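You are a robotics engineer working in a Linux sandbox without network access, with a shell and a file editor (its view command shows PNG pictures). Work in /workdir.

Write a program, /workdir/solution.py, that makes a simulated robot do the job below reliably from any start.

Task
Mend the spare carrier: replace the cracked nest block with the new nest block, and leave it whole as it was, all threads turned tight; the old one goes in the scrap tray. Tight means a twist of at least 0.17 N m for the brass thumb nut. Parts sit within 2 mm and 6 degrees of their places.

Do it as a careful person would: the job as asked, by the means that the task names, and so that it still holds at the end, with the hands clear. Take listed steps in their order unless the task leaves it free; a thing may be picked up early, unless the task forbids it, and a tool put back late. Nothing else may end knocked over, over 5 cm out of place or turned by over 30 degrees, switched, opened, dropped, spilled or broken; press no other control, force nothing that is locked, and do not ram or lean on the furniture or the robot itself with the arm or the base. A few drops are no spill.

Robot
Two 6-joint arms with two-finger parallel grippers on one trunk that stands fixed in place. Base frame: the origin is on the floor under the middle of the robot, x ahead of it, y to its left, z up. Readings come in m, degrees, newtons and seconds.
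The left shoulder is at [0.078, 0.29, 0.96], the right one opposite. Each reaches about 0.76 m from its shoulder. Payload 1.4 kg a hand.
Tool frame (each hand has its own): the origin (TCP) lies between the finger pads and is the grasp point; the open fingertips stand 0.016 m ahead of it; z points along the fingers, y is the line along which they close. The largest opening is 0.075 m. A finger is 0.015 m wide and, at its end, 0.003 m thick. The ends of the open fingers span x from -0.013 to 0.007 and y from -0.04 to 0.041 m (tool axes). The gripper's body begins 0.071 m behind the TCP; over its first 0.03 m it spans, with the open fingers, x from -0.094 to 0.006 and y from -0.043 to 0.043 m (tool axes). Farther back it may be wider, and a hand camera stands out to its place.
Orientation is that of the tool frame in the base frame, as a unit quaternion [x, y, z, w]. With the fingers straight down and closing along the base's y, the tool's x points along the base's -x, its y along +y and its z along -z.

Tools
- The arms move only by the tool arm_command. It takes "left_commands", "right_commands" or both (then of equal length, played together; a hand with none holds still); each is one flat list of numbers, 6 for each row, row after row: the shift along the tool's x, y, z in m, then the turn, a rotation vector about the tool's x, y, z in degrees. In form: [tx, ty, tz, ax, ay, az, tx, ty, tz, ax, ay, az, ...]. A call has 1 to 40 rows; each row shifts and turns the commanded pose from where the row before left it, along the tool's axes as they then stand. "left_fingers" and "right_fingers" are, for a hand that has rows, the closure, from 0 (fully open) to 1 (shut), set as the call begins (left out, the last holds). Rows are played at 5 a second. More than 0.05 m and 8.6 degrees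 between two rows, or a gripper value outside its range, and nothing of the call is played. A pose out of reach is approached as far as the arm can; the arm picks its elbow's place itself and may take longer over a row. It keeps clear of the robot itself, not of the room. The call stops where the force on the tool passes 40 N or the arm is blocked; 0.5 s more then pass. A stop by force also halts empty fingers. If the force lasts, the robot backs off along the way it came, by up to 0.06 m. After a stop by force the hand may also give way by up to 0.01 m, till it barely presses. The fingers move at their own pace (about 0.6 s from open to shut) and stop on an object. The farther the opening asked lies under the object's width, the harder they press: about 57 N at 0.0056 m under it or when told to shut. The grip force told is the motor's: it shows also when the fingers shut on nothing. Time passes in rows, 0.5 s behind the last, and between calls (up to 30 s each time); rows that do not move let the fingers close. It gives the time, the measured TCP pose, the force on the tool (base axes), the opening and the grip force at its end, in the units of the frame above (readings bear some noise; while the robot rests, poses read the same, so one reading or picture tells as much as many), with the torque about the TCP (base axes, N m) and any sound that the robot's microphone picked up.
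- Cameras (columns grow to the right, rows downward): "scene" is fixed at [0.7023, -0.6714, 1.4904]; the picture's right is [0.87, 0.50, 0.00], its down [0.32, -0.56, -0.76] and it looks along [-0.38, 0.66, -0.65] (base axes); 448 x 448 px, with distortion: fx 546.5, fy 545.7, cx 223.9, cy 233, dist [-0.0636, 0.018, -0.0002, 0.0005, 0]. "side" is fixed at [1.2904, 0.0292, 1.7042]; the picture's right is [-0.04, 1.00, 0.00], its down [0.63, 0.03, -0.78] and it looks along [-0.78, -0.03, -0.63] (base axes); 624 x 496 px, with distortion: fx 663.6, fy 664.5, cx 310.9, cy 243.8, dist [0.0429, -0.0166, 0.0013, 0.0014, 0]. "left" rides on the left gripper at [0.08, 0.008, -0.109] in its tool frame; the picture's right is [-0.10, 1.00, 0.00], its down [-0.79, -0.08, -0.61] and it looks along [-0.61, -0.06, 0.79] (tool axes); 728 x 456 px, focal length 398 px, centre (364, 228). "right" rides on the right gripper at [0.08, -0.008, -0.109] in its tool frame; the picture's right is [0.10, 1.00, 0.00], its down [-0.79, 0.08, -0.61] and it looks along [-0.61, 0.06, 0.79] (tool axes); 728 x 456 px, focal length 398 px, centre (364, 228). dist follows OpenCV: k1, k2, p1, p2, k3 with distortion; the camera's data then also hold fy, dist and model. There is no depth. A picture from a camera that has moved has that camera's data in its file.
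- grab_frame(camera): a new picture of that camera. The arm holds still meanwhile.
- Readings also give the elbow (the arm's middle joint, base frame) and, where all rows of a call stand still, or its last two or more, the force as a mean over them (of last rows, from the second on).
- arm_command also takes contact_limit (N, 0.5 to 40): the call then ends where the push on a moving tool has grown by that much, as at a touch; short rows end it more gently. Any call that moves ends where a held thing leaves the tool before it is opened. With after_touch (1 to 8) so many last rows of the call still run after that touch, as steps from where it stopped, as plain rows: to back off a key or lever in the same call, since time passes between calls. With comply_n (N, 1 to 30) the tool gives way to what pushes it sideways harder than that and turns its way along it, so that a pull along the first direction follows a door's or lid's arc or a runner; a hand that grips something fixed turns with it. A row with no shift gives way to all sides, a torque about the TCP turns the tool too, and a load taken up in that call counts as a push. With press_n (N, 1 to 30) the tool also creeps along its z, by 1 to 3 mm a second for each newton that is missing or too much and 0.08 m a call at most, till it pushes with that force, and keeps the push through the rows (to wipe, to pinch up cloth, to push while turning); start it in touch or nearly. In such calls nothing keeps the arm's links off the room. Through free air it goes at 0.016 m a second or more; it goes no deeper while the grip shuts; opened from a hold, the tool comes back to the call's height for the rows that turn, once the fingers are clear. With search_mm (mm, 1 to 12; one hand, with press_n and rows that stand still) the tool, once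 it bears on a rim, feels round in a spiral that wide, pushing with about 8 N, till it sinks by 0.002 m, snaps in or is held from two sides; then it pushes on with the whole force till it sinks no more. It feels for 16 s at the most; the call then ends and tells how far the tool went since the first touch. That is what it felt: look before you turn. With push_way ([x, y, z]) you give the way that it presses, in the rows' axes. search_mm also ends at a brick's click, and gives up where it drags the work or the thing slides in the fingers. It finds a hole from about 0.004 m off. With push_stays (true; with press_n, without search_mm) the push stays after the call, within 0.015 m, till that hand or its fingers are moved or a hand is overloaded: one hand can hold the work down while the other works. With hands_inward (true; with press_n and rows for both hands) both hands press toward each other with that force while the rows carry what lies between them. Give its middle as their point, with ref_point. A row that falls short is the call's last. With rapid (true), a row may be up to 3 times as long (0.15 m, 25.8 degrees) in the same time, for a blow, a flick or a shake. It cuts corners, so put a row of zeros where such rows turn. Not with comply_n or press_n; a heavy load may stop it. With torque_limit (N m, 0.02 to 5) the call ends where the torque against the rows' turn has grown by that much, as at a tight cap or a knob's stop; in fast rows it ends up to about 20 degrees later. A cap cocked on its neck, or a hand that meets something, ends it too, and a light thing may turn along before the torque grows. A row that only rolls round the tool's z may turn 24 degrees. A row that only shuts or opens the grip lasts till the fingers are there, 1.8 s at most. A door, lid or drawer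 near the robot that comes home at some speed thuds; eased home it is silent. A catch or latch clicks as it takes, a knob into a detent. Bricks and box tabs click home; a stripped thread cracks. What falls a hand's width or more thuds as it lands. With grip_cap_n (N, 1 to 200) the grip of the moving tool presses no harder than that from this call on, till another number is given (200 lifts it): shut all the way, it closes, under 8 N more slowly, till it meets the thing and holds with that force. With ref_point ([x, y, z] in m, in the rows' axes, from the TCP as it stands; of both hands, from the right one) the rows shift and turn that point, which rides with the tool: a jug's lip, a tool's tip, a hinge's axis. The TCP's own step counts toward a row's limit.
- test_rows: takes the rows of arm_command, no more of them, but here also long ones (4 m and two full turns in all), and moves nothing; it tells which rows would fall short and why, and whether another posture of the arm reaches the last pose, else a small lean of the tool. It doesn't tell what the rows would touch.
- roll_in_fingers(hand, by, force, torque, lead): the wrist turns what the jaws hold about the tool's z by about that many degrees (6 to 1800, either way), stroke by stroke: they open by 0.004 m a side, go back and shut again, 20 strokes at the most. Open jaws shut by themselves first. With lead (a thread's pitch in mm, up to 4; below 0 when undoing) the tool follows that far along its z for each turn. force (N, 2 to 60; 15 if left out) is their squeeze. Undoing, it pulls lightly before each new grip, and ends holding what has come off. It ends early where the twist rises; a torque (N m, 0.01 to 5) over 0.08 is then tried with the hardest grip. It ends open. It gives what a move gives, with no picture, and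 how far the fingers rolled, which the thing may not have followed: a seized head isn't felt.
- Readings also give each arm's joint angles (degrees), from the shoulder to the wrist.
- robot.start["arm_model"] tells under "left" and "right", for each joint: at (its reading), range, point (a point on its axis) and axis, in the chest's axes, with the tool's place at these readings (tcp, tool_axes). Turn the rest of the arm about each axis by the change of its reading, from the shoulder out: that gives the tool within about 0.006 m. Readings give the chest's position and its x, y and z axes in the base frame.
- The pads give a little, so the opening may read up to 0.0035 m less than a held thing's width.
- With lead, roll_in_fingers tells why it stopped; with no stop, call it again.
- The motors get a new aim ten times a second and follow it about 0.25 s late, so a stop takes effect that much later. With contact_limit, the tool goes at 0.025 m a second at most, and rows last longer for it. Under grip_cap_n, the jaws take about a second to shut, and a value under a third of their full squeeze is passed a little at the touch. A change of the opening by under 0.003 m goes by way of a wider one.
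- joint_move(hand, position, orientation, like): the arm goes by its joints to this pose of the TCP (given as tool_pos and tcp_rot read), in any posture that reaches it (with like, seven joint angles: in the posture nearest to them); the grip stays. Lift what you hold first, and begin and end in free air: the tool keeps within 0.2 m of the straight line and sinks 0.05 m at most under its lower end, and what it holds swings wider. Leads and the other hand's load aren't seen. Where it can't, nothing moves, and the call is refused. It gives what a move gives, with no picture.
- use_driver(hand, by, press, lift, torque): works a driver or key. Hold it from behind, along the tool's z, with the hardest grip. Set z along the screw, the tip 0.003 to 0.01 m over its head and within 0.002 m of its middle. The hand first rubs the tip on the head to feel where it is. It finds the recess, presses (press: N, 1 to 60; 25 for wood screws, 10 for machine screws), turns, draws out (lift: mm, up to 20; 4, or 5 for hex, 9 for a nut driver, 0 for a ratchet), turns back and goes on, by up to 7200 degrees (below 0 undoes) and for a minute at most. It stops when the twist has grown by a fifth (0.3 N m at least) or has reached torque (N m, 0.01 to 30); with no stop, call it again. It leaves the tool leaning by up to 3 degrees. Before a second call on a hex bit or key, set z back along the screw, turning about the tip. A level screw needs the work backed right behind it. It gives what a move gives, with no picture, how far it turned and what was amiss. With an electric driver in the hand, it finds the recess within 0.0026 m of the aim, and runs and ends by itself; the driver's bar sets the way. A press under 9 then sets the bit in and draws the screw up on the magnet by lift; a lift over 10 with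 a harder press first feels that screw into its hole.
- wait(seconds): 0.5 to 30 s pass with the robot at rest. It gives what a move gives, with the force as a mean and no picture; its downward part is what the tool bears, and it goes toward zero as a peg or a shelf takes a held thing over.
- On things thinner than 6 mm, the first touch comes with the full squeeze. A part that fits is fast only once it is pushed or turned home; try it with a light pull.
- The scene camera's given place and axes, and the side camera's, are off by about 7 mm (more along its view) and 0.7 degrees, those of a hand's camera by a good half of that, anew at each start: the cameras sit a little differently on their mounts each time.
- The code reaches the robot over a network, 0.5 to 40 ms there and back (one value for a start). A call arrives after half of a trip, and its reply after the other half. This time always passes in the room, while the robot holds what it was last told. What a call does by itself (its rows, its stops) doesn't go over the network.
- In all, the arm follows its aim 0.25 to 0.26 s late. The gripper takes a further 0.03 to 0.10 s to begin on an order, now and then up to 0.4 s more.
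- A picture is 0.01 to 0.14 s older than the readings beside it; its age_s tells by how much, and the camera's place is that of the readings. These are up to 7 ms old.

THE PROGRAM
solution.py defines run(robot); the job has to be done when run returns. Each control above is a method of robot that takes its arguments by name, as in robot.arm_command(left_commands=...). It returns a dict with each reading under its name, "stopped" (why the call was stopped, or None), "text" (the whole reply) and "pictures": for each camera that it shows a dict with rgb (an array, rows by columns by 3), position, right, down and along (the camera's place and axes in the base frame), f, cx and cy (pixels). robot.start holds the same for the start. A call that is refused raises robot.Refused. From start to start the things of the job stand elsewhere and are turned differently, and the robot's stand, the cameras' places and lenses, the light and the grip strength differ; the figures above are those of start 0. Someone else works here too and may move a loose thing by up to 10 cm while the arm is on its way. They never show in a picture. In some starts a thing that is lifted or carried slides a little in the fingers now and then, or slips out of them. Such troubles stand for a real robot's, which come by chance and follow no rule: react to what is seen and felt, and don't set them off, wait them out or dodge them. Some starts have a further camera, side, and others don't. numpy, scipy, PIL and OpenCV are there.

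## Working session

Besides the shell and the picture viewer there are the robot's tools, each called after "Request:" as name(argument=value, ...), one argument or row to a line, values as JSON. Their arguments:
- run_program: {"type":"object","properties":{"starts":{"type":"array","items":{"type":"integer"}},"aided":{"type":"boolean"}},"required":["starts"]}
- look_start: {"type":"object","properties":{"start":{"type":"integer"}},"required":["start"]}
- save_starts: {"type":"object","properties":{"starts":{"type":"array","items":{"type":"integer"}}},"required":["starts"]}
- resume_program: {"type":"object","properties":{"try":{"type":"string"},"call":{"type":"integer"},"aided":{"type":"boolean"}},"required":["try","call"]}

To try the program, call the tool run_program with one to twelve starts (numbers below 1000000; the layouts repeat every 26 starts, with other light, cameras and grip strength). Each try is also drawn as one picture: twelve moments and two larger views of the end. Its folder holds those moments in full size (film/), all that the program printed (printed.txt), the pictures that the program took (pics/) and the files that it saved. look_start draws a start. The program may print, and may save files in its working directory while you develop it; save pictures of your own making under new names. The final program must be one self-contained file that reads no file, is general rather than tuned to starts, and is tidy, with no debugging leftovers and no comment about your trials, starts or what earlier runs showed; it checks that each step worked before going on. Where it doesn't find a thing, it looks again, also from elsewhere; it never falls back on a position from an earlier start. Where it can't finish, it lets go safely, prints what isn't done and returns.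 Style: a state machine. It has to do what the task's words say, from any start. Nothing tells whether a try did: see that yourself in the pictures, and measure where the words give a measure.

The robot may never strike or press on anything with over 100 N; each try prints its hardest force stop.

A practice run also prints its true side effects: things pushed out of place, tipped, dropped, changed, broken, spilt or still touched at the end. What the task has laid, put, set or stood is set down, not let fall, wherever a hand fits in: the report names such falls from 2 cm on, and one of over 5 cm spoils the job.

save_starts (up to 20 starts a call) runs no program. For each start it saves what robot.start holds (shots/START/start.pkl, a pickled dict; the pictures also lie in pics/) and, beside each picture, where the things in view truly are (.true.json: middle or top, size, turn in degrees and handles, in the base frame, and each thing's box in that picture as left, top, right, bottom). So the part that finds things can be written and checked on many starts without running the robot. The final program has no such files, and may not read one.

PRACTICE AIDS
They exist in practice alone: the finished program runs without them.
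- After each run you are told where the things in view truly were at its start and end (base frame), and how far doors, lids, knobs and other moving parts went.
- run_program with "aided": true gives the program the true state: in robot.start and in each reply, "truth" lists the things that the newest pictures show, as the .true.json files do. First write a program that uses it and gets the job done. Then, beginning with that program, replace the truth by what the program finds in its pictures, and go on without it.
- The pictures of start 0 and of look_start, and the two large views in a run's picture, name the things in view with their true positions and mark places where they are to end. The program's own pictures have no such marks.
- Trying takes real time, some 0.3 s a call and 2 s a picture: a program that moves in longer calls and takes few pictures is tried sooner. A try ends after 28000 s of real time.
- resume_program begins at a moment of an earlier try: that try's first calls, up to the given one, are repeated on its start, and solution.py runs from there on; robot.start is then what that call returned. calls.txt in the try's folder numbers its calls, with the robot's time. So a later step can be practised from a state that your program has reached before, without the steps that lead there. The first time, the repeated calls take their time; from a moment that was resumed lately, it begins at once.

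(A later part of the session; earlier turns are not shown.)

View /workdir/dev/m.png

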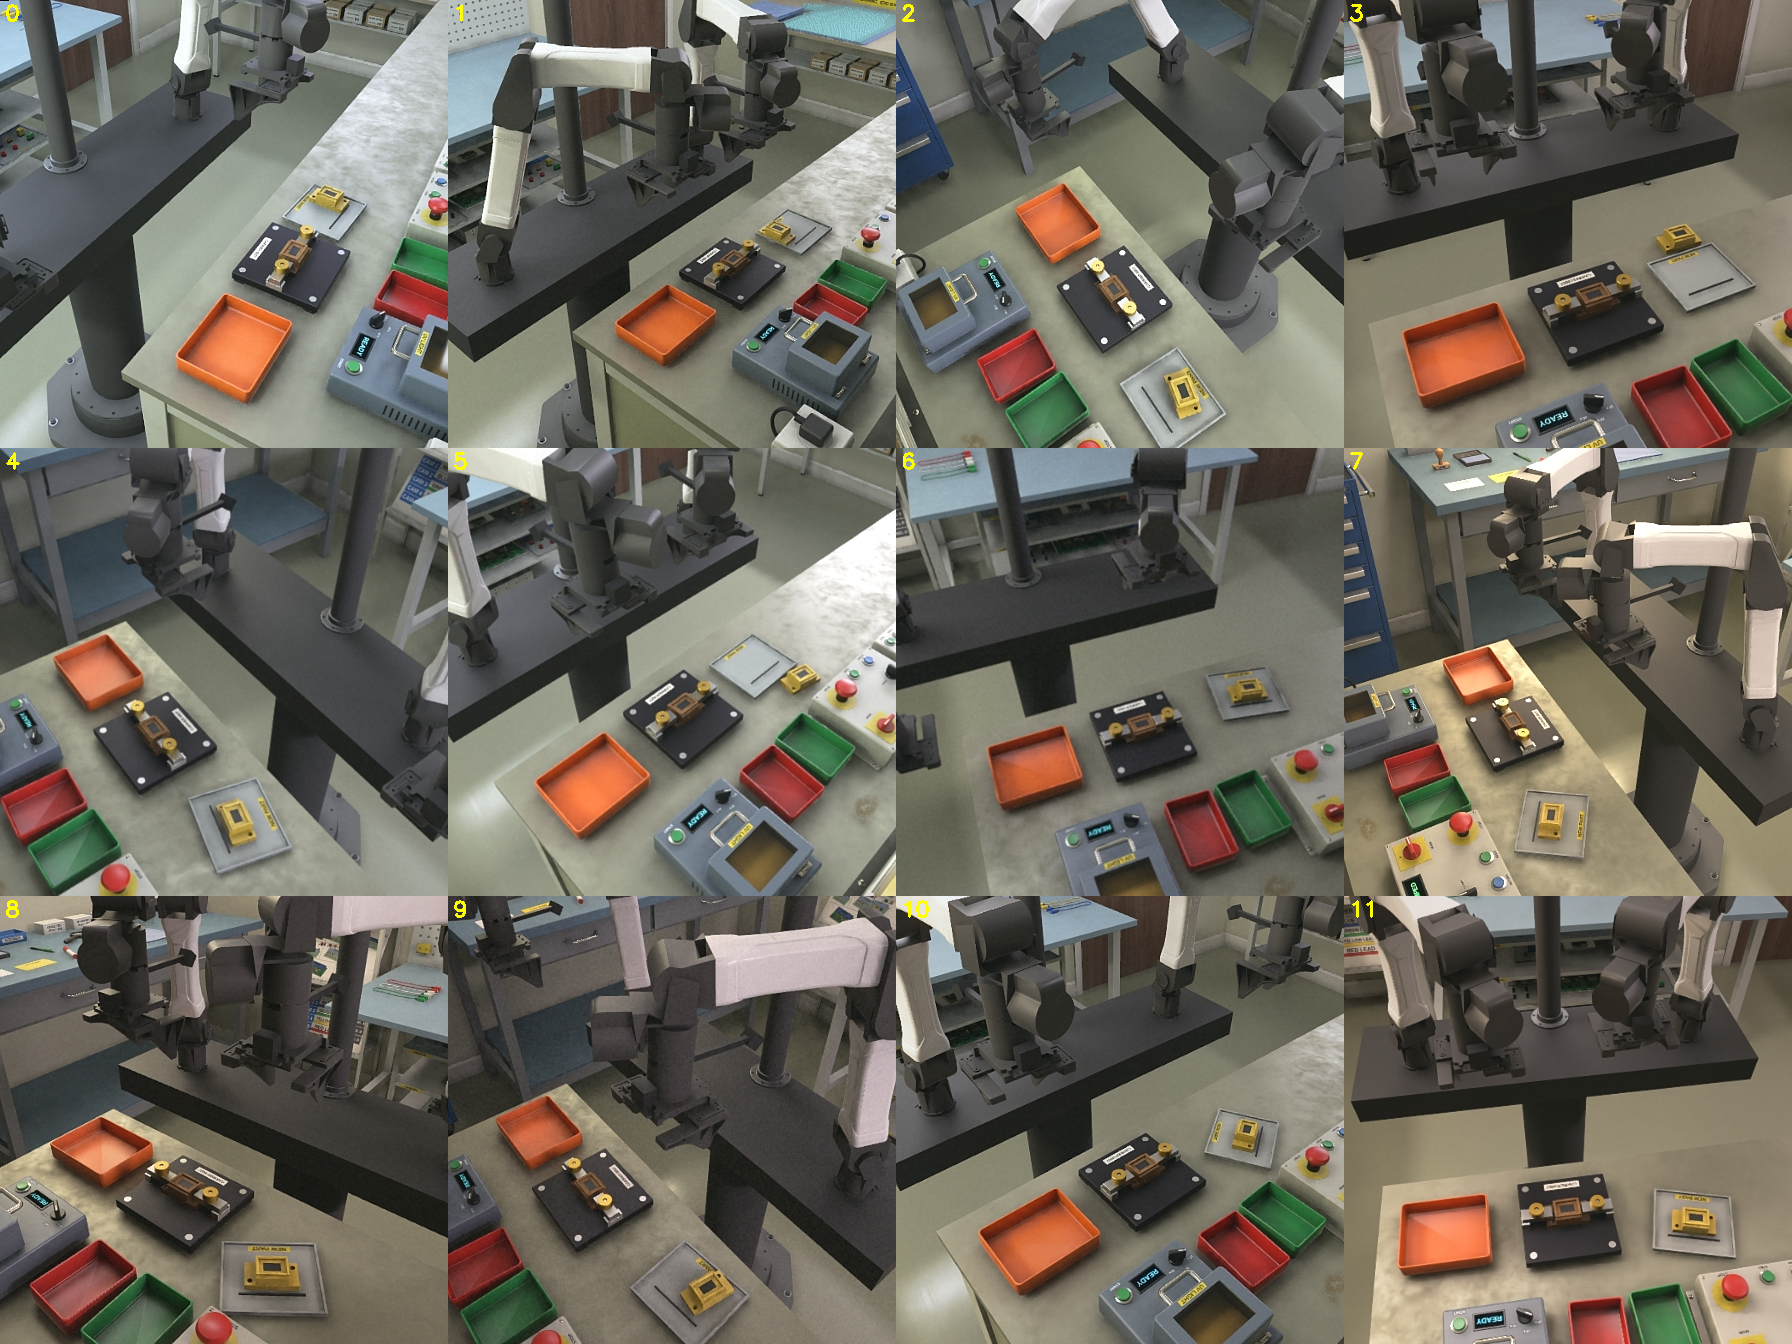

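```bash
cd /workdir; cat > dev/lst.py <<'E'
import json,pickle,glob
for s in range(40):
    d=pickle.load(open(f'shots/{s}/start.pkl','rb'))
    T={}
    for f in glob.glob(f'shots/{s}/pics/*.true.json'):
        for t in json.load(open(f))['things']:
            if 'centre' in t: T[t['name']]=t
    f=lambda n:(T[n]['centre'],T[n]['yaw'])
    print(s, len(d['pictures']), 'L',[round(a,2) for a in d['left_tool_pos']],'R',[round(a,2) for a in d['right_tool_pos']], 'car',*f('cracked nest block'),'new',*f('new nest block'),'tray',*f('spare part tray'),'scrap',*f('scrap tray'))
E
python3 dev/lst.py; python3 -c "
import pickle
for s in (2,6,14):
    d=pickle.load(open(f'shots/{s}/start.pkl','rb')); print(d['right_tcp_rot'],d['right_joint angles'],d['left_tcp_rot'])
"
```

```text
0 4 L [0.3, 0.15, 1.02] R [0.27, -0.46, 1.02] car [0.468, 0.01, 0.836] -90.0 new [0.453, 0.225, 0.819] 176.0 tray [0.458, 0.194, 0.804] -94.0 scrap [0.468, -0.2, 0.816] -90.0
1 4 L [0.28, 0.18, 1.02] R [0.26, -0.06, 1.02] car [0.368, 0.06, 0.836] -90.0 new [0.364, 0.239, 0.819] 179.0 tray [0.382, 0.284, 0.804] -91.0 scrap [0.368, -0.15, 0.816] -90.0
2 4 L [0.31, 0.25, 1.02] R [0.4, -0.3, 0.88] car [0.518, 0.11, 0.836] -90.0 new [0.526, 0.327, 0.819] -107.0 tray [0.545, 0.324, 0.804] -92.0 scrap [0.518, -0.1, 0.816] -90.0
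3 4 L [0.26, 0.07, 1.02] R [0.31, -0.24, 1.02] car [0.468, -0.09, 0.836] -90.0 new [0.375, 0.133, 0.814] -93.0 tray [0.468, 0.115, 0.804] -90.0 scrap [0.468, -0.3, 0.816] -90.0
4 4 L [0.26, 0.47, 1.02] R [0.26, -0.1, 1.02] car [0.418, 0.01, 0.836] -90.0 new [0.4, 0.224, 0.819] -106.0 tray [0.396, 0.225, 0.804] -106.0 scrap [0.418, -0.2, 0.816] -90.0
5 4 L [0.26, 0.08, 1.02] R [0.29, -0.17, 1.02] car [0.418, -0.09, 0.836] -90.0 new [0.512, 0.151, 0.814] 78.0 tray [0.418, 0.115, 0.804] -90.0 scrap [0.418, -0.3, 0.816] -90.0
6 4 L [0.27, 0.19, 1.02] R [0.4, -0.3, 0.88] car [0.468, 0.11, 0.836] -90.0 new [0.447, 0.356, 0.819] -100.0 tray [0.443, 0.357, 0.804] -100.0 scrap [0.468, -0.1, 0.816] -90.0
7 4 L [0.25, 0.1, 1.02] R [0.3, -0.15, 1.02] car [0.468, 0.01, 0.836] -90.0 new [0.501, 0.25, 0.819] -124.0 tray [0.498, 0.253, 0.804] -124.0 scrap [0.468, -0.2, 0.816] -90.0
8 4 L [0.26, 0.08, 1.02] R [0.28, -0.17, 1.02] car [0.368, -0.04, 0.836] -90.0 new [0.409, 0.156, 0.819] -53.0 tray [0.406, 0.153, 0.804] -53.0 scrap [0.368, -0.25, 0.816] -90.0
9 4 L [0.3, 0.14, 1.02] R [0.27, -0.45, 1.02] car [0.418, 0.01, 0.836] -90.0 new [0.375, 0.276, 0.819] -7.0 tray [0.394, 0.257, 0.804] -83.0 scrap [0.418, -0.2, 0.816] -90.0
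10 4 L [0.31, 0.3, 1.02] R [0.3, -0.25, 1.02] car [0.418, -0.09, 0.836] -90.0 new [0.458, 0.142, 0.819] -59.0 tray [0.455, 0.14, 0.804] -59.0 scrap [0.418, -0.3, 0.816] -90.0
11 4 L [0.26, 0.09, 1.02] R [0.29, -0.16, 1.02] car [0.468, -0.04, 0.836] -90.0 new [0.51, 0.178, 0.819] -106.0 tray [0.506, 0.179, 0.804] -106.0 scrap [0.468, -0.25, 0.816] -90.0
12 4 L [0.29, 0.17, 1.02] R [0.26, -0.1, 1.02] car [0.418, 0.01, 0.836] -90.0 new [0.39, 0.259, 0.819] -68.0 tray [0.393, 0.239, 0.804] -104.0 scrap [0.418, -0.2, 0.816] -90.0
13 4 L [0.31, 0.3, 1.02] R [0.28, -0.17, 1.02] car [0.468, -0.09, 0.836] -90.0 new [0.433, 0.077, 0.819] -92.0 tray [0.468, 0.09, 0.804] -103.0 scrap [0.468, -0.3, 0.816] -90.0
14 4 L [0.3, 0.25, 1.02] R [0.4, -0.3, 0.88] car [0.418, 0.11, 0.836] -90.0 new [0.452, 0.301, 0.819] -75.0 tray [0.448, 0.3, 0.804] -75.0 scrap [0.418, -0.1, 0.816] -90.0
15 4 L [0.25, 0.11, 1.02] R [0.25, -0.48, 1.02] car [0.468, -0.04, 0.836] -90.0 new [0.518, 0.165, 0.819] -109.0 tray [0.514, 0.166, 0.804] -109.0 scrap [0.468, -0.25, 0.816] -90.0
16 4 L [0.28, 0.19, 1.02] R [0.26, -0.07, 1.02] car [0.468, 0.06, 0.836] -90.0 new [0.566, 0.299, 0.814] 119.0 tray [0.468, 0.265, 0.804] -90.0 scrap [0.468, -0.15, 0.816] -90.0
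17 4 L [0.3, 0.15, 1.02] R [0.26, -0.07, 1.02] car [0.418, 0.06, 0.836] -90.0 new [0.456, 0.277, 0.819] 24.0 tray [0.475, 0.276, 0.804] -73.0 scrap [0.418, -0.15, 0.816] -90.0
18 4 L [0.25, 0.11, 1.02] R [0.29, -0.17, 1.02] car [0.418, -0.04, 0.836] -90.0 new [0.464, 0.21, 0.819] -10.0 tray [0.474, 0.177, 0.804] -99.0 scrap [0.418, -0.25, 0.816] -90.0
19 4 L [0.31, 0.24, 1.02] R [0.26, -0.07, 1.02] car [0.368, 0.06, 0.836] -90.0 new [0.371, 0.315, 0.819] 106.0 tray [0.38, 0.3, 0.804] -65.0 scrap [0.368, -0.15, 0.816] -90.0
20 4 L [0.26, 0.07, 1.02] R [0.29, -0.16, 1.02] car [0.418, -0.04, 0.836] -90.0 new [0.386, 0.196, 0.819] -90.0 tray [0.382, 0.196, 0.804] -90.0 scrap [0.418, -0.25, 0.816] -90.0
21 4 L [0.28, 0.18, 1.02] R [0.4, -0.3, 0.88] car [0.468, 0.11, 0.836] -90.0 new [0.516, 0.358, 0.819] -76.0 tray [0.512, 0.357, 0.804] -76.0 scrap [0.468, -0.1, 0.816] -90.0
22 4 L [0.31, 0.25, 1.02] R [0.4, -0.3, 0.88] car [0.468, 0.11, 0.836] -90.0 new [0.572, 0.374, 0.814] -72.0 tray [0.468, 0.315, 0.804] -90.0 scrap [0.468, -0.1, 0.816] -90.0
23 4 L [0.26, 0.1, 1.02] R [0.29, -0.15, 1.02] car [0.468, -0.04, 0.836] -90.0 new [0.524, 0.158, 0.819] -75.0 tray [0.521, 0.157, 0.804] -75.0 scrap [0.468, -0.25, 0.816] -90.0
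24 4 L [0.3, 0.15, 1.02] R [0.26, -0.07, 1.02] car [0.468, 0.06, 0.836] -90.0 new [0.398, 0.208, 0.814] 91.0 tray [0.48, 0.279, 0.804] -88.0 scrap [0.468, -0.15, 0.816] -90.0
25 4 L [0.28, 0.18, 1.02] R [0.26, -0.08, 1.02] car [0.368, 0.06, 0.836] -90.0 new [0.324, 0.248, 0.814] 135.0 tray [0.408, 0.296, 0.804] -57.0 scrap [0.368, -0.15, 0.816] -90.0
26 4 L [0.26, 0.47, 1.02] R [0.3, -0.14, 1.02] car [0.468, 0.01, 0.836] -90.0 new [0.453, 0.225, 0.819] 176.0 tray [0.458, 0.194, 0.804] -94.0 scrap [0.468, -0.2, 0.816] -90.0
27 4 L [0.28, 0.19, 1.02] R [0.26, -0.07, 1.02] car [0.368, 0.06, 0.836] -90.0 new [0.364, 0.239, 0.819] 179.0 tray [0.382, 0.284, 0.804] -91.0 scrap [0.368, -0.15, 0.816] -90.0
28 4 L [0.33, 0.28, 1.02] R [0.26, -0.08, 1.02] car [0.518, 0.11, 0.836] -90.0 new [0.526, 0.327, 0.819] -107.0 tray [0.545, 0.323, 0.804] -92.0 scrap [0.518, -0.1, 0.816] -90.0
29 4 L [0.26, 0.08, 1.02] R [0.31, -0.24, 1.02] car [0.468, -0.09, 0.836] -90.0 new [0.375, 0.133, 0.814] -93.0 tray [0.468, 0.115, 0.804] -90.0 scrap [0.468, -0.3, 0.816] -90.0
30 4 L [0.26, 0.47, 1.02] R [0.25, -0.11, 1.02] car [0.418, 0.01, 0.836] -90.0 new [0.4, 0.224, 0.819] -106.0 tray [0.396, 0.225, 0.804] -106.0 scrap [0.418, -0.2, 0.816] -90.0
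31 4 L [0.26, 0.08, 1.02] R [0.28, -0.19, 1.02] car [0.418, -0.09, 0.836] -90.0 new [0.512, 0.151, 0.814] 78.0 tray [0.418, 0.115, 0.804] -90.0 scrap [0.418, -0.3, 0.816] -90.0
32 4 L [0.28, 0.18, 1.02] R [0.26, -0.06, 1.02] car [0.468, 0.11, 0.836] -90.0 new [0.447, 0.356, 0.819] -100.0 tray [0.443, 0.356, 0.804] -100.0 scrap [0.468, -0.1, 0.816] -90.0
33 4 L [0.25, 0.11, 1.02] R [0.3, -0.15, 1.02] car [0.468, 0.01, 0.836] -90.0 new [0.501, 0.25, 0.819] -124.0 tray [0.498, 0.253, 0.804] -124.0 scrap [0.468, -0.2, 0.816] -90.0
34 4 L [0.26, 0.07, 1.02] R [0.28, -0.19, 1.02] car [0.368, -0.04, 0.836] -90.0 new [0.409, 0.156, 0.819] -53.0 tray [0.406, 0.153, 0.804] -53.0 scrap [0.368, -0.25, 0.816] -90.0
35 4 L [0.3, 0.14, 1.02] R [0.25, -0.11, 1.02] car [0.418, 0.01, 0.836] -90.0 new [0.375, 0.276, 0.819] -7.0 tray [0.394, 0.257, 0.804] -83.0 scrap [0.418, -0.2, 0.816] -90.0
36 4 L [0.31, 0.3, 1.02] R [0.28, -0.17, 1.02] car [0.418, -0.09, 0.836] -90.0 new [0.458, 0.142, 0.819] -59.0 tray [0.455, 0.14, 0.804] -59.0 scrap [0.418, -0.3, 0.816] -90.0
37 4 L [0.25, 0.11, 1.02] R [0.29, -0.17, 1.02] car [0.468, -0.04, 0.836] -90.0 new [0.51, 0.178, 0.819] -106.0 tray [0.506, 0.179, 0.804] -106.0 scrap [0.468, -0.25, 0.816] -90.0
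38 4 L [0.29, 0.17, 1.02] R [0.25, -0.11, 1.02] car [0.418, 0.01, 0.836] -90.0 new [0.39, 0.258, 0.819] -68.0 tray [0.393, 0.239, 0.804] -104.0 scrap [0.418, -0.2, 0.816] -90.0
39 4 L [0.26, 0.07, 1.02] R [0.28, -0.18, 1.02] car [0.468, -0.09, 0.836] -90.0 new [0.433, 0.077, 0.819] -92.0 tray [0.468, 0.09, 0.804] -103.0 scrap [0.468, -0.3, 0.816] -90.0
[-0.007, 1.0, -0.006, -0.001] [0.2, 26.9, 0.0, 93.6, 59.6, 90.7, -0.6] [0.003, 1.0, -0.005, -0.001]
[-0.008, 1.0, -0.004, 0.0] [0.4, 26.9, 0.0, 93.6, 59.6, 90.5, -0.5] [0.004, 1.0, -0.003, -0.001]
[-0.005, 1.0, -0.006, 0.0] [-0.1, 26.9, 0.0, 93.6, 59.5, 90.7, -0.7] [0.003, 1.0, -0.001, 0.0]
```

```bash
cd /workdir; cat > solution.py <<'E'
import numpy as np, pickle, os, sys
from scipy.spatial.transform import Rotation as Rot
DOWN = Rot.from_quat([0,1,0,0])
def pose(r,h): return np.array(r[h+'_tool_pos']), Rot.from_quat(r[h+'_tcp_rot'])
def rows_to(p,R,p2,R2,step=0.03,ang=7):
    dr=(R.inv()*R2).as_rotvec()
    n=int(max(1,np.ceil(np.linalg.norm(p2-p)/step),np.ceil(np.degrees(np.linalg.norm(dr))/ang)))
    out=[];Rc=R
    for i in range(n):
        out+=list(Rc.inv().apply((p2-p)/n))+list(np.degrees(dr/n)); Rc=Rc*Rot.from_rotvec(dr/n)
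    return [float(a) for a in out]
def run(robot):
    print(os.getcwd(), os.listdir('.'), sys.version, os.path.exists('/workdir/dev'))
    r=robot.start
    print(type(r['truth']), str(r['truth'])[:300])
    tr=r['truth']; tr=tr['things'] if isinstance(tr,dict) else tr
    c=np.array([t for t in tr if t['name']=='cracked nest block'][0]['centre'])
    nb=np.array([t for t in tr if t['name']=='new nest block'][0]['centre'])
    def go(p2,R2):
        nonlocal r
        p,R=pose(r,'left')
        r=robot.arm_command(left_commands=rows_to(p,R,np.array(p2),R2)+[0]*12)
        p,R=pose(r,'left')
        print('err',np.round((p-p2)*1000,1),np.round(np.degrees((R*R2.inv()).as_rotvec()),2),r['stopped'],r['left_contact_force'],r['left_joint angles'],r['clock'],list(r['pictures']))
    def snap():
        f=robot.grab_frame(camera='left'); return f
    go(c+[0,0,0.12],DOWN); print(r['text']); f=snap(); print(f.keys(), f['text'])
    go(c+[0,0,0.05],DOWN); snap()
    go(c+[0,0.052,0.05],DOWN); snap()
    go(c+[0,0.052,0.05],Rot.from_euler('z',-45,degrees=True)*DOWN); snap()
    go(c+[0,0.052,0.05],Rot.from_euler('z',-90,degrees=True)*DOWN); snap()
    go(c+[0,0.0,0.05],Rot.from_euler('z',-90,degrees=True)*DOWN); snap()
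    go(c+[0,0.0,0.06],Rot.from_euler('z',0,degrees=True)*DOWN)
    go(c+[0,0.0,0.06],Rot.from_euler('y',30,degrees=True)*DOWN); snap()
    go(c+[0,0.0,0.08],DOWN)
    go(nb+[0,0,0.08],DOWN); snap()
    go(nb+[0,0,0.04],DOWN); snap()
    go(nb+[0,0,0.04],Rot.from_euler('y',30,degrees=True)*DOWN); snap()
    go(nb+[0,0,0.15],DOWN)
E
```

```text
(no output)
```

Request:
run_program(
  starts=[0],
  aided=true,
)

```text
start 0: the program ran to its end; ended at 15 s after 23 calls; force stops 0; side effects: none; picture: runs/003_start0/film.png
truly, at the start (base frame, m): new nest block middle [0.453, 0.225, 0.819], turned 176.0 degrees; strap clamp middle [0.468, 0.062, 0.838], turned -90.0 degrees; strap clamp middle [0.468, -0.042, 0.838], turned -90.0 degrees; brass thumb nut middle [0.468, 0.062, 0.851], turned -90.0 degrees; brass thumb nut middle [0.468, -0.042, 0.851], turned -90.0 degrees; cracked nest block middle [0.468, 0.01, 0.836], turned -90.0 degrees; scrap tray top [0.468, -0.2, 0.804], turned -90.0 degrees; spare part tray middle [0.458, 0.194, 0.804], turned -94.0 degrees; spare carrier middle [0.468, 0.01, 0.828], turned -90.0 degrees; scrap tray middle [0.468, -0.2, 0.816], turned -90.0 degrees; emergency stop button middle [0.66, 0.228, 0.881], slid to 0.0 (shut 0.0, open 0.007); feed button middle [0.644, 0.295, 0.855], slid to -0.0 (shut 0.0, open 0.003); return button middle [0.644, 0.348, 0.855], slid to -0.0 (shut 0.0, open 0.003); green pass box middle [0.68, 0.125, 0.817], turned -88.0 degrees; timer dial middle [0.644, -0.08, 0.859], turned to -60.0 degrees (shut -60.0, open 60.0)
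truly, at the end (base frame, m): new nest block middle [0.453, 0.225, 0.819], turned 176.0 degrees; strap clamp middle [0.468, 0.062, 0.838], turned -90.0 degrees; strap clamp middle [0.468, -0.042, 0.838], turned -90.0 degrees; brass thumb nut middle [0.468, 0.062, 0.851], turned -90.0 degrees; brass thumb nut middle [0.468, -0.042, 0.851], turned -90.0 degrees; cracked nest block middle [0.468, 0.01, 0.836], turned -90.0 degrees; scrap tray top [0.468, -0.2, 0.804], turned -90.0 degrees; spare part tray middle [0.458, 0.194, 0.804], turned -94.0 degrees; emergency stop button middle [0.66, 0.228, 0.881], slid to 0.0 (shut 0.0, open 0.007); feed button middle [0.644, 0.295, 0.855], slid to -0.0 (shut 0.0, open 0.003); return button middle [0.644, 0.348, 0.855], slid to -0.0 (shut 0.0, open 0.003); spare carrier middle [0.468, 0.01, 0.828], turned -90.0 degrees; green pass box middle [0.68, 0.125, 0.817], turned -88.0 degrees; nest switch middle [0.695, 0.35, 0.861], turned to 0.0 degrees (shut 0.0, open 90.0); main switch middle [0.75, 0.228, 0.862], turned to 90.0 degrees (shut 0.0, open 90.0); test button middle [0.642, 0.445, 0.843], slid to -0.0 (shut 0.0, open 0.003)
truly, parts that move: emergency stop button slides from 0 (shut) to 7 (open) mm: 0 at the start, 0 to 0 on the way, 0 at the end; feed button slides from 0 (shut) to 3 (open) mm: -0 at the start, -0 to -0 on the way, -0 at the end; return button slides from 0 (shut) to 3 (open) mm: -0 at the start, -0 to -0 on the way, -0 at the end; timer dial turns from -60 (shut) to 60 (open) degrees: -60 at the start, -60 to -60 on the way, -60 at the end; start button slides from 0 (shut) to 3 (open) mm: -0 at the start, -0 to -0 on the way, -0 at the end; nest switch turns from 0 (shut) to 90 (open) degrees: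 0 at the start, 0 to 0 on the way, 0 at the end; test button slides from 0 (shut) to 3 (open) mm: -0 at the start, -0 to -0 on the way, -0 at the end; main switch turns from 0 (shut) to 90 (open) degrees: 90 at the start, 90 to 90 on the way, 90 at the end
 [0.832, 0.844]}, {'name': '
err [-95.8  81.9  39.3] [-1.03 -0.8  -0.23] None [-6.5, 4.6, -5.0] [30.1, 32.2, 0.0, 59.4, 87.2, 89.5, 29.9] 1.4 []
clock: 1.4
left_tool_pos: [0.3722, 0.0919, 0.9953]
left_tcp_rot: [0.002, 1.0, -0.009, 0.007]
left_contact_force: [-6.5, 4.6, -5.0]
left_moment: [-0.03, -0.07, -0.04]
left_opening: 0.0751
left_finger_force: 0.1
left_joint angles: [30.1, 32.2, 0.0, 59.4, 87.2, 89.5, 29.9]
left_elbow: [0.1991, 0.219, 1.1829]
left hand out of reach, approached as far as the arm can: row 4 (row 4: joint 4 at its end (1 is at the shoulder); short by 0.02 m and 0.0 degrees)
right_tool_pos: [0.2658, -0.4574, 1.0186]
right_tcp_rot: [0.005, 1.0, -0.004, -0.003]
right_contact_force: [0.2, 0.3, -0.6]
right_moment: [0.0, 0.0, -0.01]
right_opening: 0.0751
right_finger_force: 0.1
right_joint angles: [-32.0, 5.5, 0.0, 90.1, 84.3, 90.6, -31.4]
right_elbow: [0.0988, -0.324, 1.223]
left joints allow a turn about the tool's z of: [10.0, -90.0]
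chest position: [-0.0001, -0.0001, 0.96]
chest axes: [[1.0, 0.0, 0.0], [0.0, 1.0, 0.0], [0.0, 0.0, 1.0]]
dict_keys(['stopped', 'text', 'taken', 'truth', 'pictures']) taken
err [-49.2  38.7  47.9] [-0.34  0.11 -0.23] None [-9.3, 5.9, -3.4] [31.8, 51.7, 0.0, 40.5, 87.7, 89.6, 31.6] 2.7 []
err [-8.7 -4.7  7.7] [-0.46 -0.57  0.57] None [-9.0, 4.5, -1.4] [28.6, 63.3, 0.0, 27.6, 88.3, 89.9, 29.2] 3.9 []
err [-6.7 -0.9  8.6] [-1.24 -0.87 36.51] None [0.8, 0.8, 1.5] [28.8, 63.6, 0.0, 26.7, 88.2, 89.8, 20.3] 4.9 []
err [-7.2 -0.8  5.8] [-1.55 -0.52 68.09] None [-2.8, 1.8, 0.8] [30.0, 64.4, 0.0, 25.7, 88.3, 89.9, 8.0] 6.1 []
err [-7.7 48.6  5.1] [-1.87 -0.85 61.14] None [-6.6, 4.7, -0.1] [30.8, 64.5, 0.0, 25.7, 87.9, 89.8, 1.9] 7.1 []
err [-8.9 46.  -4.9] [ -0.69  -1.73 -27.29] None [-4.9, 3.6, 0.3] [31.1, 64.5, 0.0, 25.7, 87.9, 89.9, 3.7] 7.9 []
err [-9.3 45.6 -5. ] [ -7.74 -31.17 -26.19] None [-8.4, 5.7, -0.2] [31.0, 64.6, 0.0, 25.6, 88.0, 89.8, 4.2] 8.6 []
err [-10.  44. -25.] [ -0.69  -1.73 -25.76] None [-5.3, 4.7, -0.5] [31.2, 64.5, 0.0, 25.6, 87.9, 89.9, 5.4] 9.6 []
err [ -3.5  -3.  -13.2] [ 0.69  2.29 -0.34] None [10.5, -1.5, 0.6] [10.3, 43.1, 0.0, 67.3, 72.1, 90.3, 10.1] 11.7 []
err [-1.1 -1.9  0.7] [ 0.23 -0.34  0.  ] None [9.1, -2.0, 0.6] [10.1, 41.8, 0.0, 75.0, 63.0, 90.3, 10.1] 12.9 []
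err [ 5.2 -0.2  8.5] [  0.51 -18.64   0.58] None [-12.3, 1.1, -1.6] [9.1, 57.5, 0.0, 48.0, 85.8, 88.5, 9.5] 14.0 []
err [  3.9   0.5 -39.9] [-0.8  4.7  0. ] None [6.5, -2.1, 2.2] [9.0, 47.8, 0.0, 49.7, 87.1, 88.4, 9.0] 15.3 []
```

```bash
cd /workdir; ls runs/003_start0 runs/003_start0/*/; head -5 runs/003_start0/printed.txt | cut -c1-600; cat runs/003_start0/calls.txt | cut -c1-200 | head
```

```text
runs/003_start0:
calls.txt
film
film.png
pics
printed.txt
solution.py

runs/003_start0/film/:
00_0s.png
01_0s.png
02_6s.png
03_6s.png
04_6s.png
05_6s.png
06_12s.png
07_12s.png
08_12s.png
09_12s.png
10_15s.png
11_15s.png

runs/003_start0/pics/:
000_left.json
000_left.png
000_right.json
000_right.png
000_scene.json
000_scene.png
000_side.json
000_side.png
002_left.json
002_left.png
004_left.json
004_left.png
006_left.json
006_left.png
008_left.json
008_left.png
011_left.json
011_left.png
013_left.json
013_left.png
016_left.json
016_left.png
020_left.json
020_left.png
022_left.json
022_left.png
024_left.json
024_left.png
/workdir/runs/003_start0 ['.link', 'solution.py', 'printed.txt', 'pics'] 3.13.15 (main, Aug  5 2026, 12:25:43) [GCC 15.3.0] True
<class 'list'> [{'name': 'new nest block', 'centre': [0.453, 0.225, 0.819], 'size': [0.074, 0.04, 0.028], 'yaw': 176.0, 'tilt': 0, 'foot_top_z': [0.805, 0.833]}, {'name': 'strap clamp', 'centre': [0.468, 0.062, 0.838], 'size': [0.052, 0.02, 0.012], 'yaw': -90.0, 'tilt': 0, 'foot_top_z': [0.832, 0.844]}, {'name': '
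err [-95.8  81.9  39.3] [-1.03 -0.8  -0.23] None [-6.5, 4.6, -5.0] [30.1, 32.2, 0.0, 59.4, 87.2, 89.5, 29.9] 1.4 []
clock: 1.4
left_tool_pos: [0.3722, 0.0919, 0.9953]
1 1.4 s arm_command
2 1.4 s grab_frame
3 2.7 s arm_command
4 2.7 s grab_frame
5 3.9 s arm_command
6 3.9 s grab_frame
7 4.9 s arm_command
8 5.0 s grab_frame
9 6.1 s arm_command
10 6.1 s grab_frame
```

View /workdir/runs/003_start0/film.png

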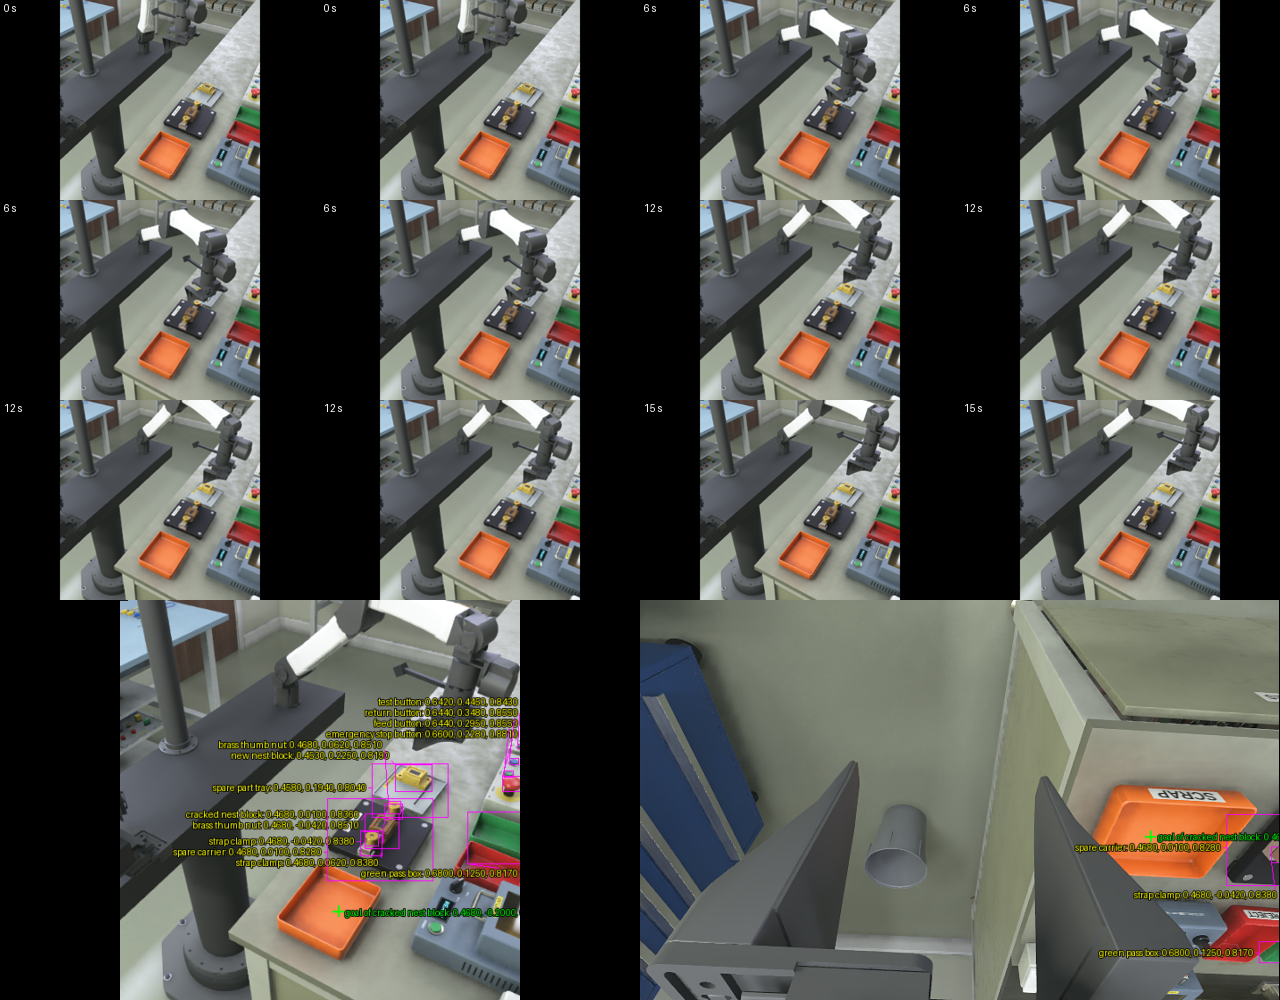

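```bash
cd /workdir; cat > dev/grid.py <<'E'
import sys,cv2,numpy as np,os
# grid.py ncols scale [crop x0,y0,x1,y1 | -] files...
n=int(sys.argv[1]); sc=float(sys.argv[2]); crop=sys.argv[3]
ims=[]
for f in sys.argv[4:]:
    im=cv2.imread(f)
    if crop!='-':
        x0,y0,x1,y1=map(int,crop.split(',')); im=im[y0:y1,x0:x1]
    im=cv2.resize(im,None,fx=sc,fy=sc,interpolation=cv2.INTER_CUBIC if sc>1 else cv2.INTER_AREA)
    cv2.putText(im,os.path.basename(f)[:-4],(5,16),0,0.5,(0,255,255),1); ims.append(im)
H=max(i.shape[0] for i in ims);W=max(i.shape[1] for i in ims)
rows=(len(ims)+n-1)//n
M=np.zeros((rows*H,n*W,3),np.uint8)
for k,i in enumerate(ims): M[k//n*H:k//n*H+i.shape[0],k%n*W:k%n*W+i.shape[1]]=i
cv2.imwrite('/workdir/dev/m.png',M)
E
cd runs/003_start0/pics; python3 /workdir/dev/grid.py 2 1.2 - 004_left.png 006_left.png 011_left.png 016_left.png 022_left.png 024_left.png
```

```text
(no output)
```

View /workdir/dev/m.png

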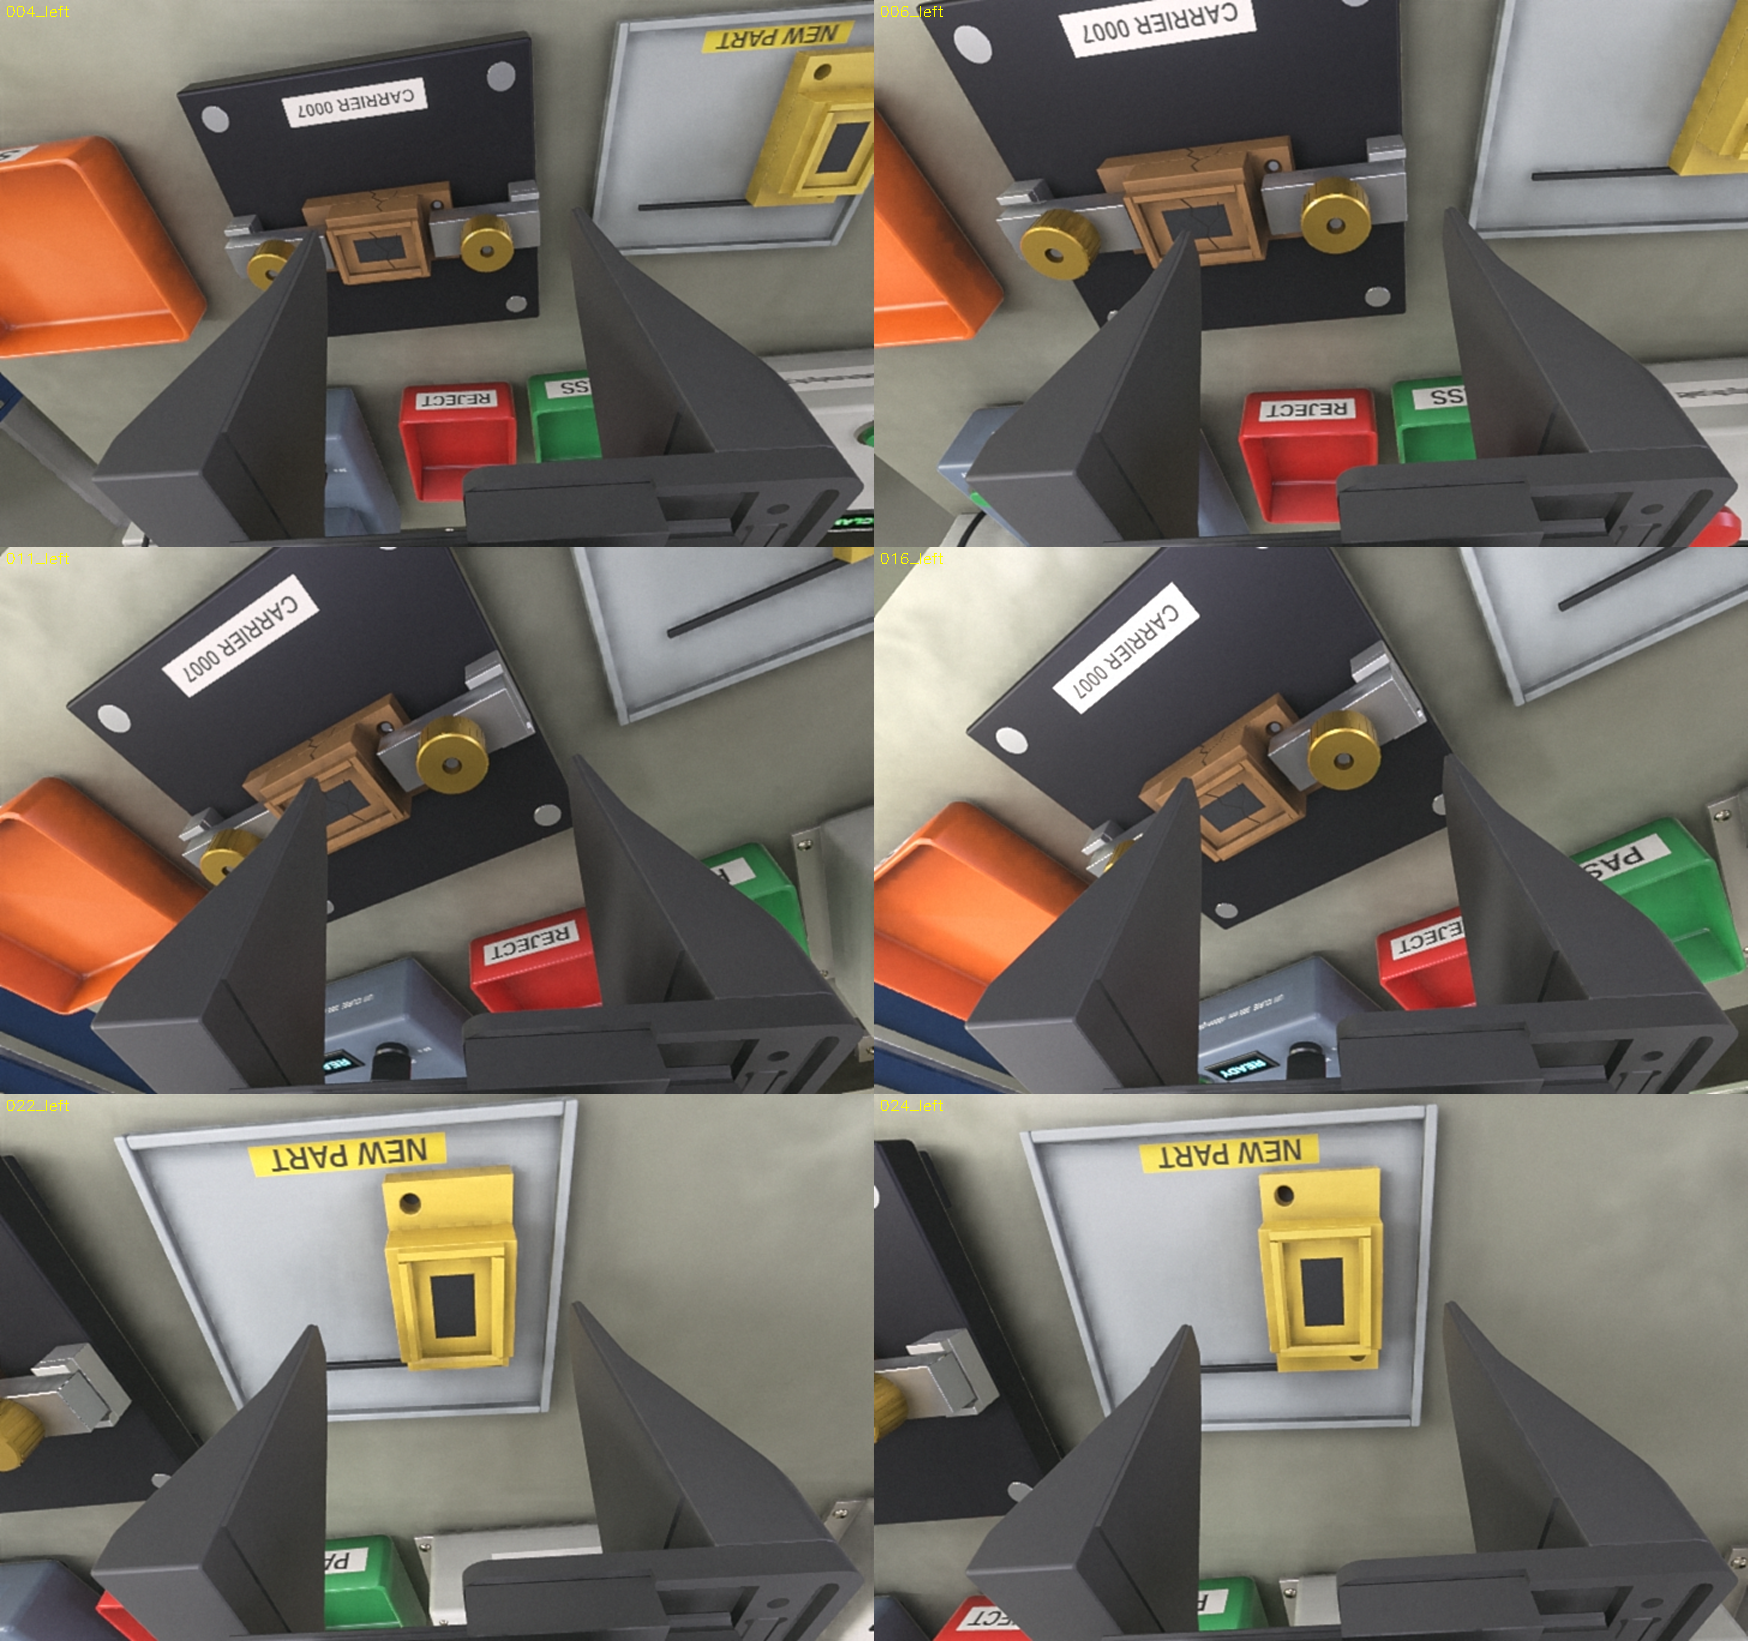

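```bash
cd /workdir/runs/003_start0/pics; python3 - <<'E'
import cv2,numpy as np
def c(f,x0,y0,x1,y1,s): return cv2.resize(cv2.imread(f)[y0:y1,x0:x1],None,fx=s,fy=s,interpolation=cv2.INTER_CUBIC)
a=c('006_left.png',90,100,470,250,4)
b=np.hstack([c('011_left.png',280,70,470,230,4),c('022_left.png',0,180,190,340,4)])
cv2.imwrite('/workdir/dev/m.png',np.vstack([a,b]))
E
```

```text
(no output)
```

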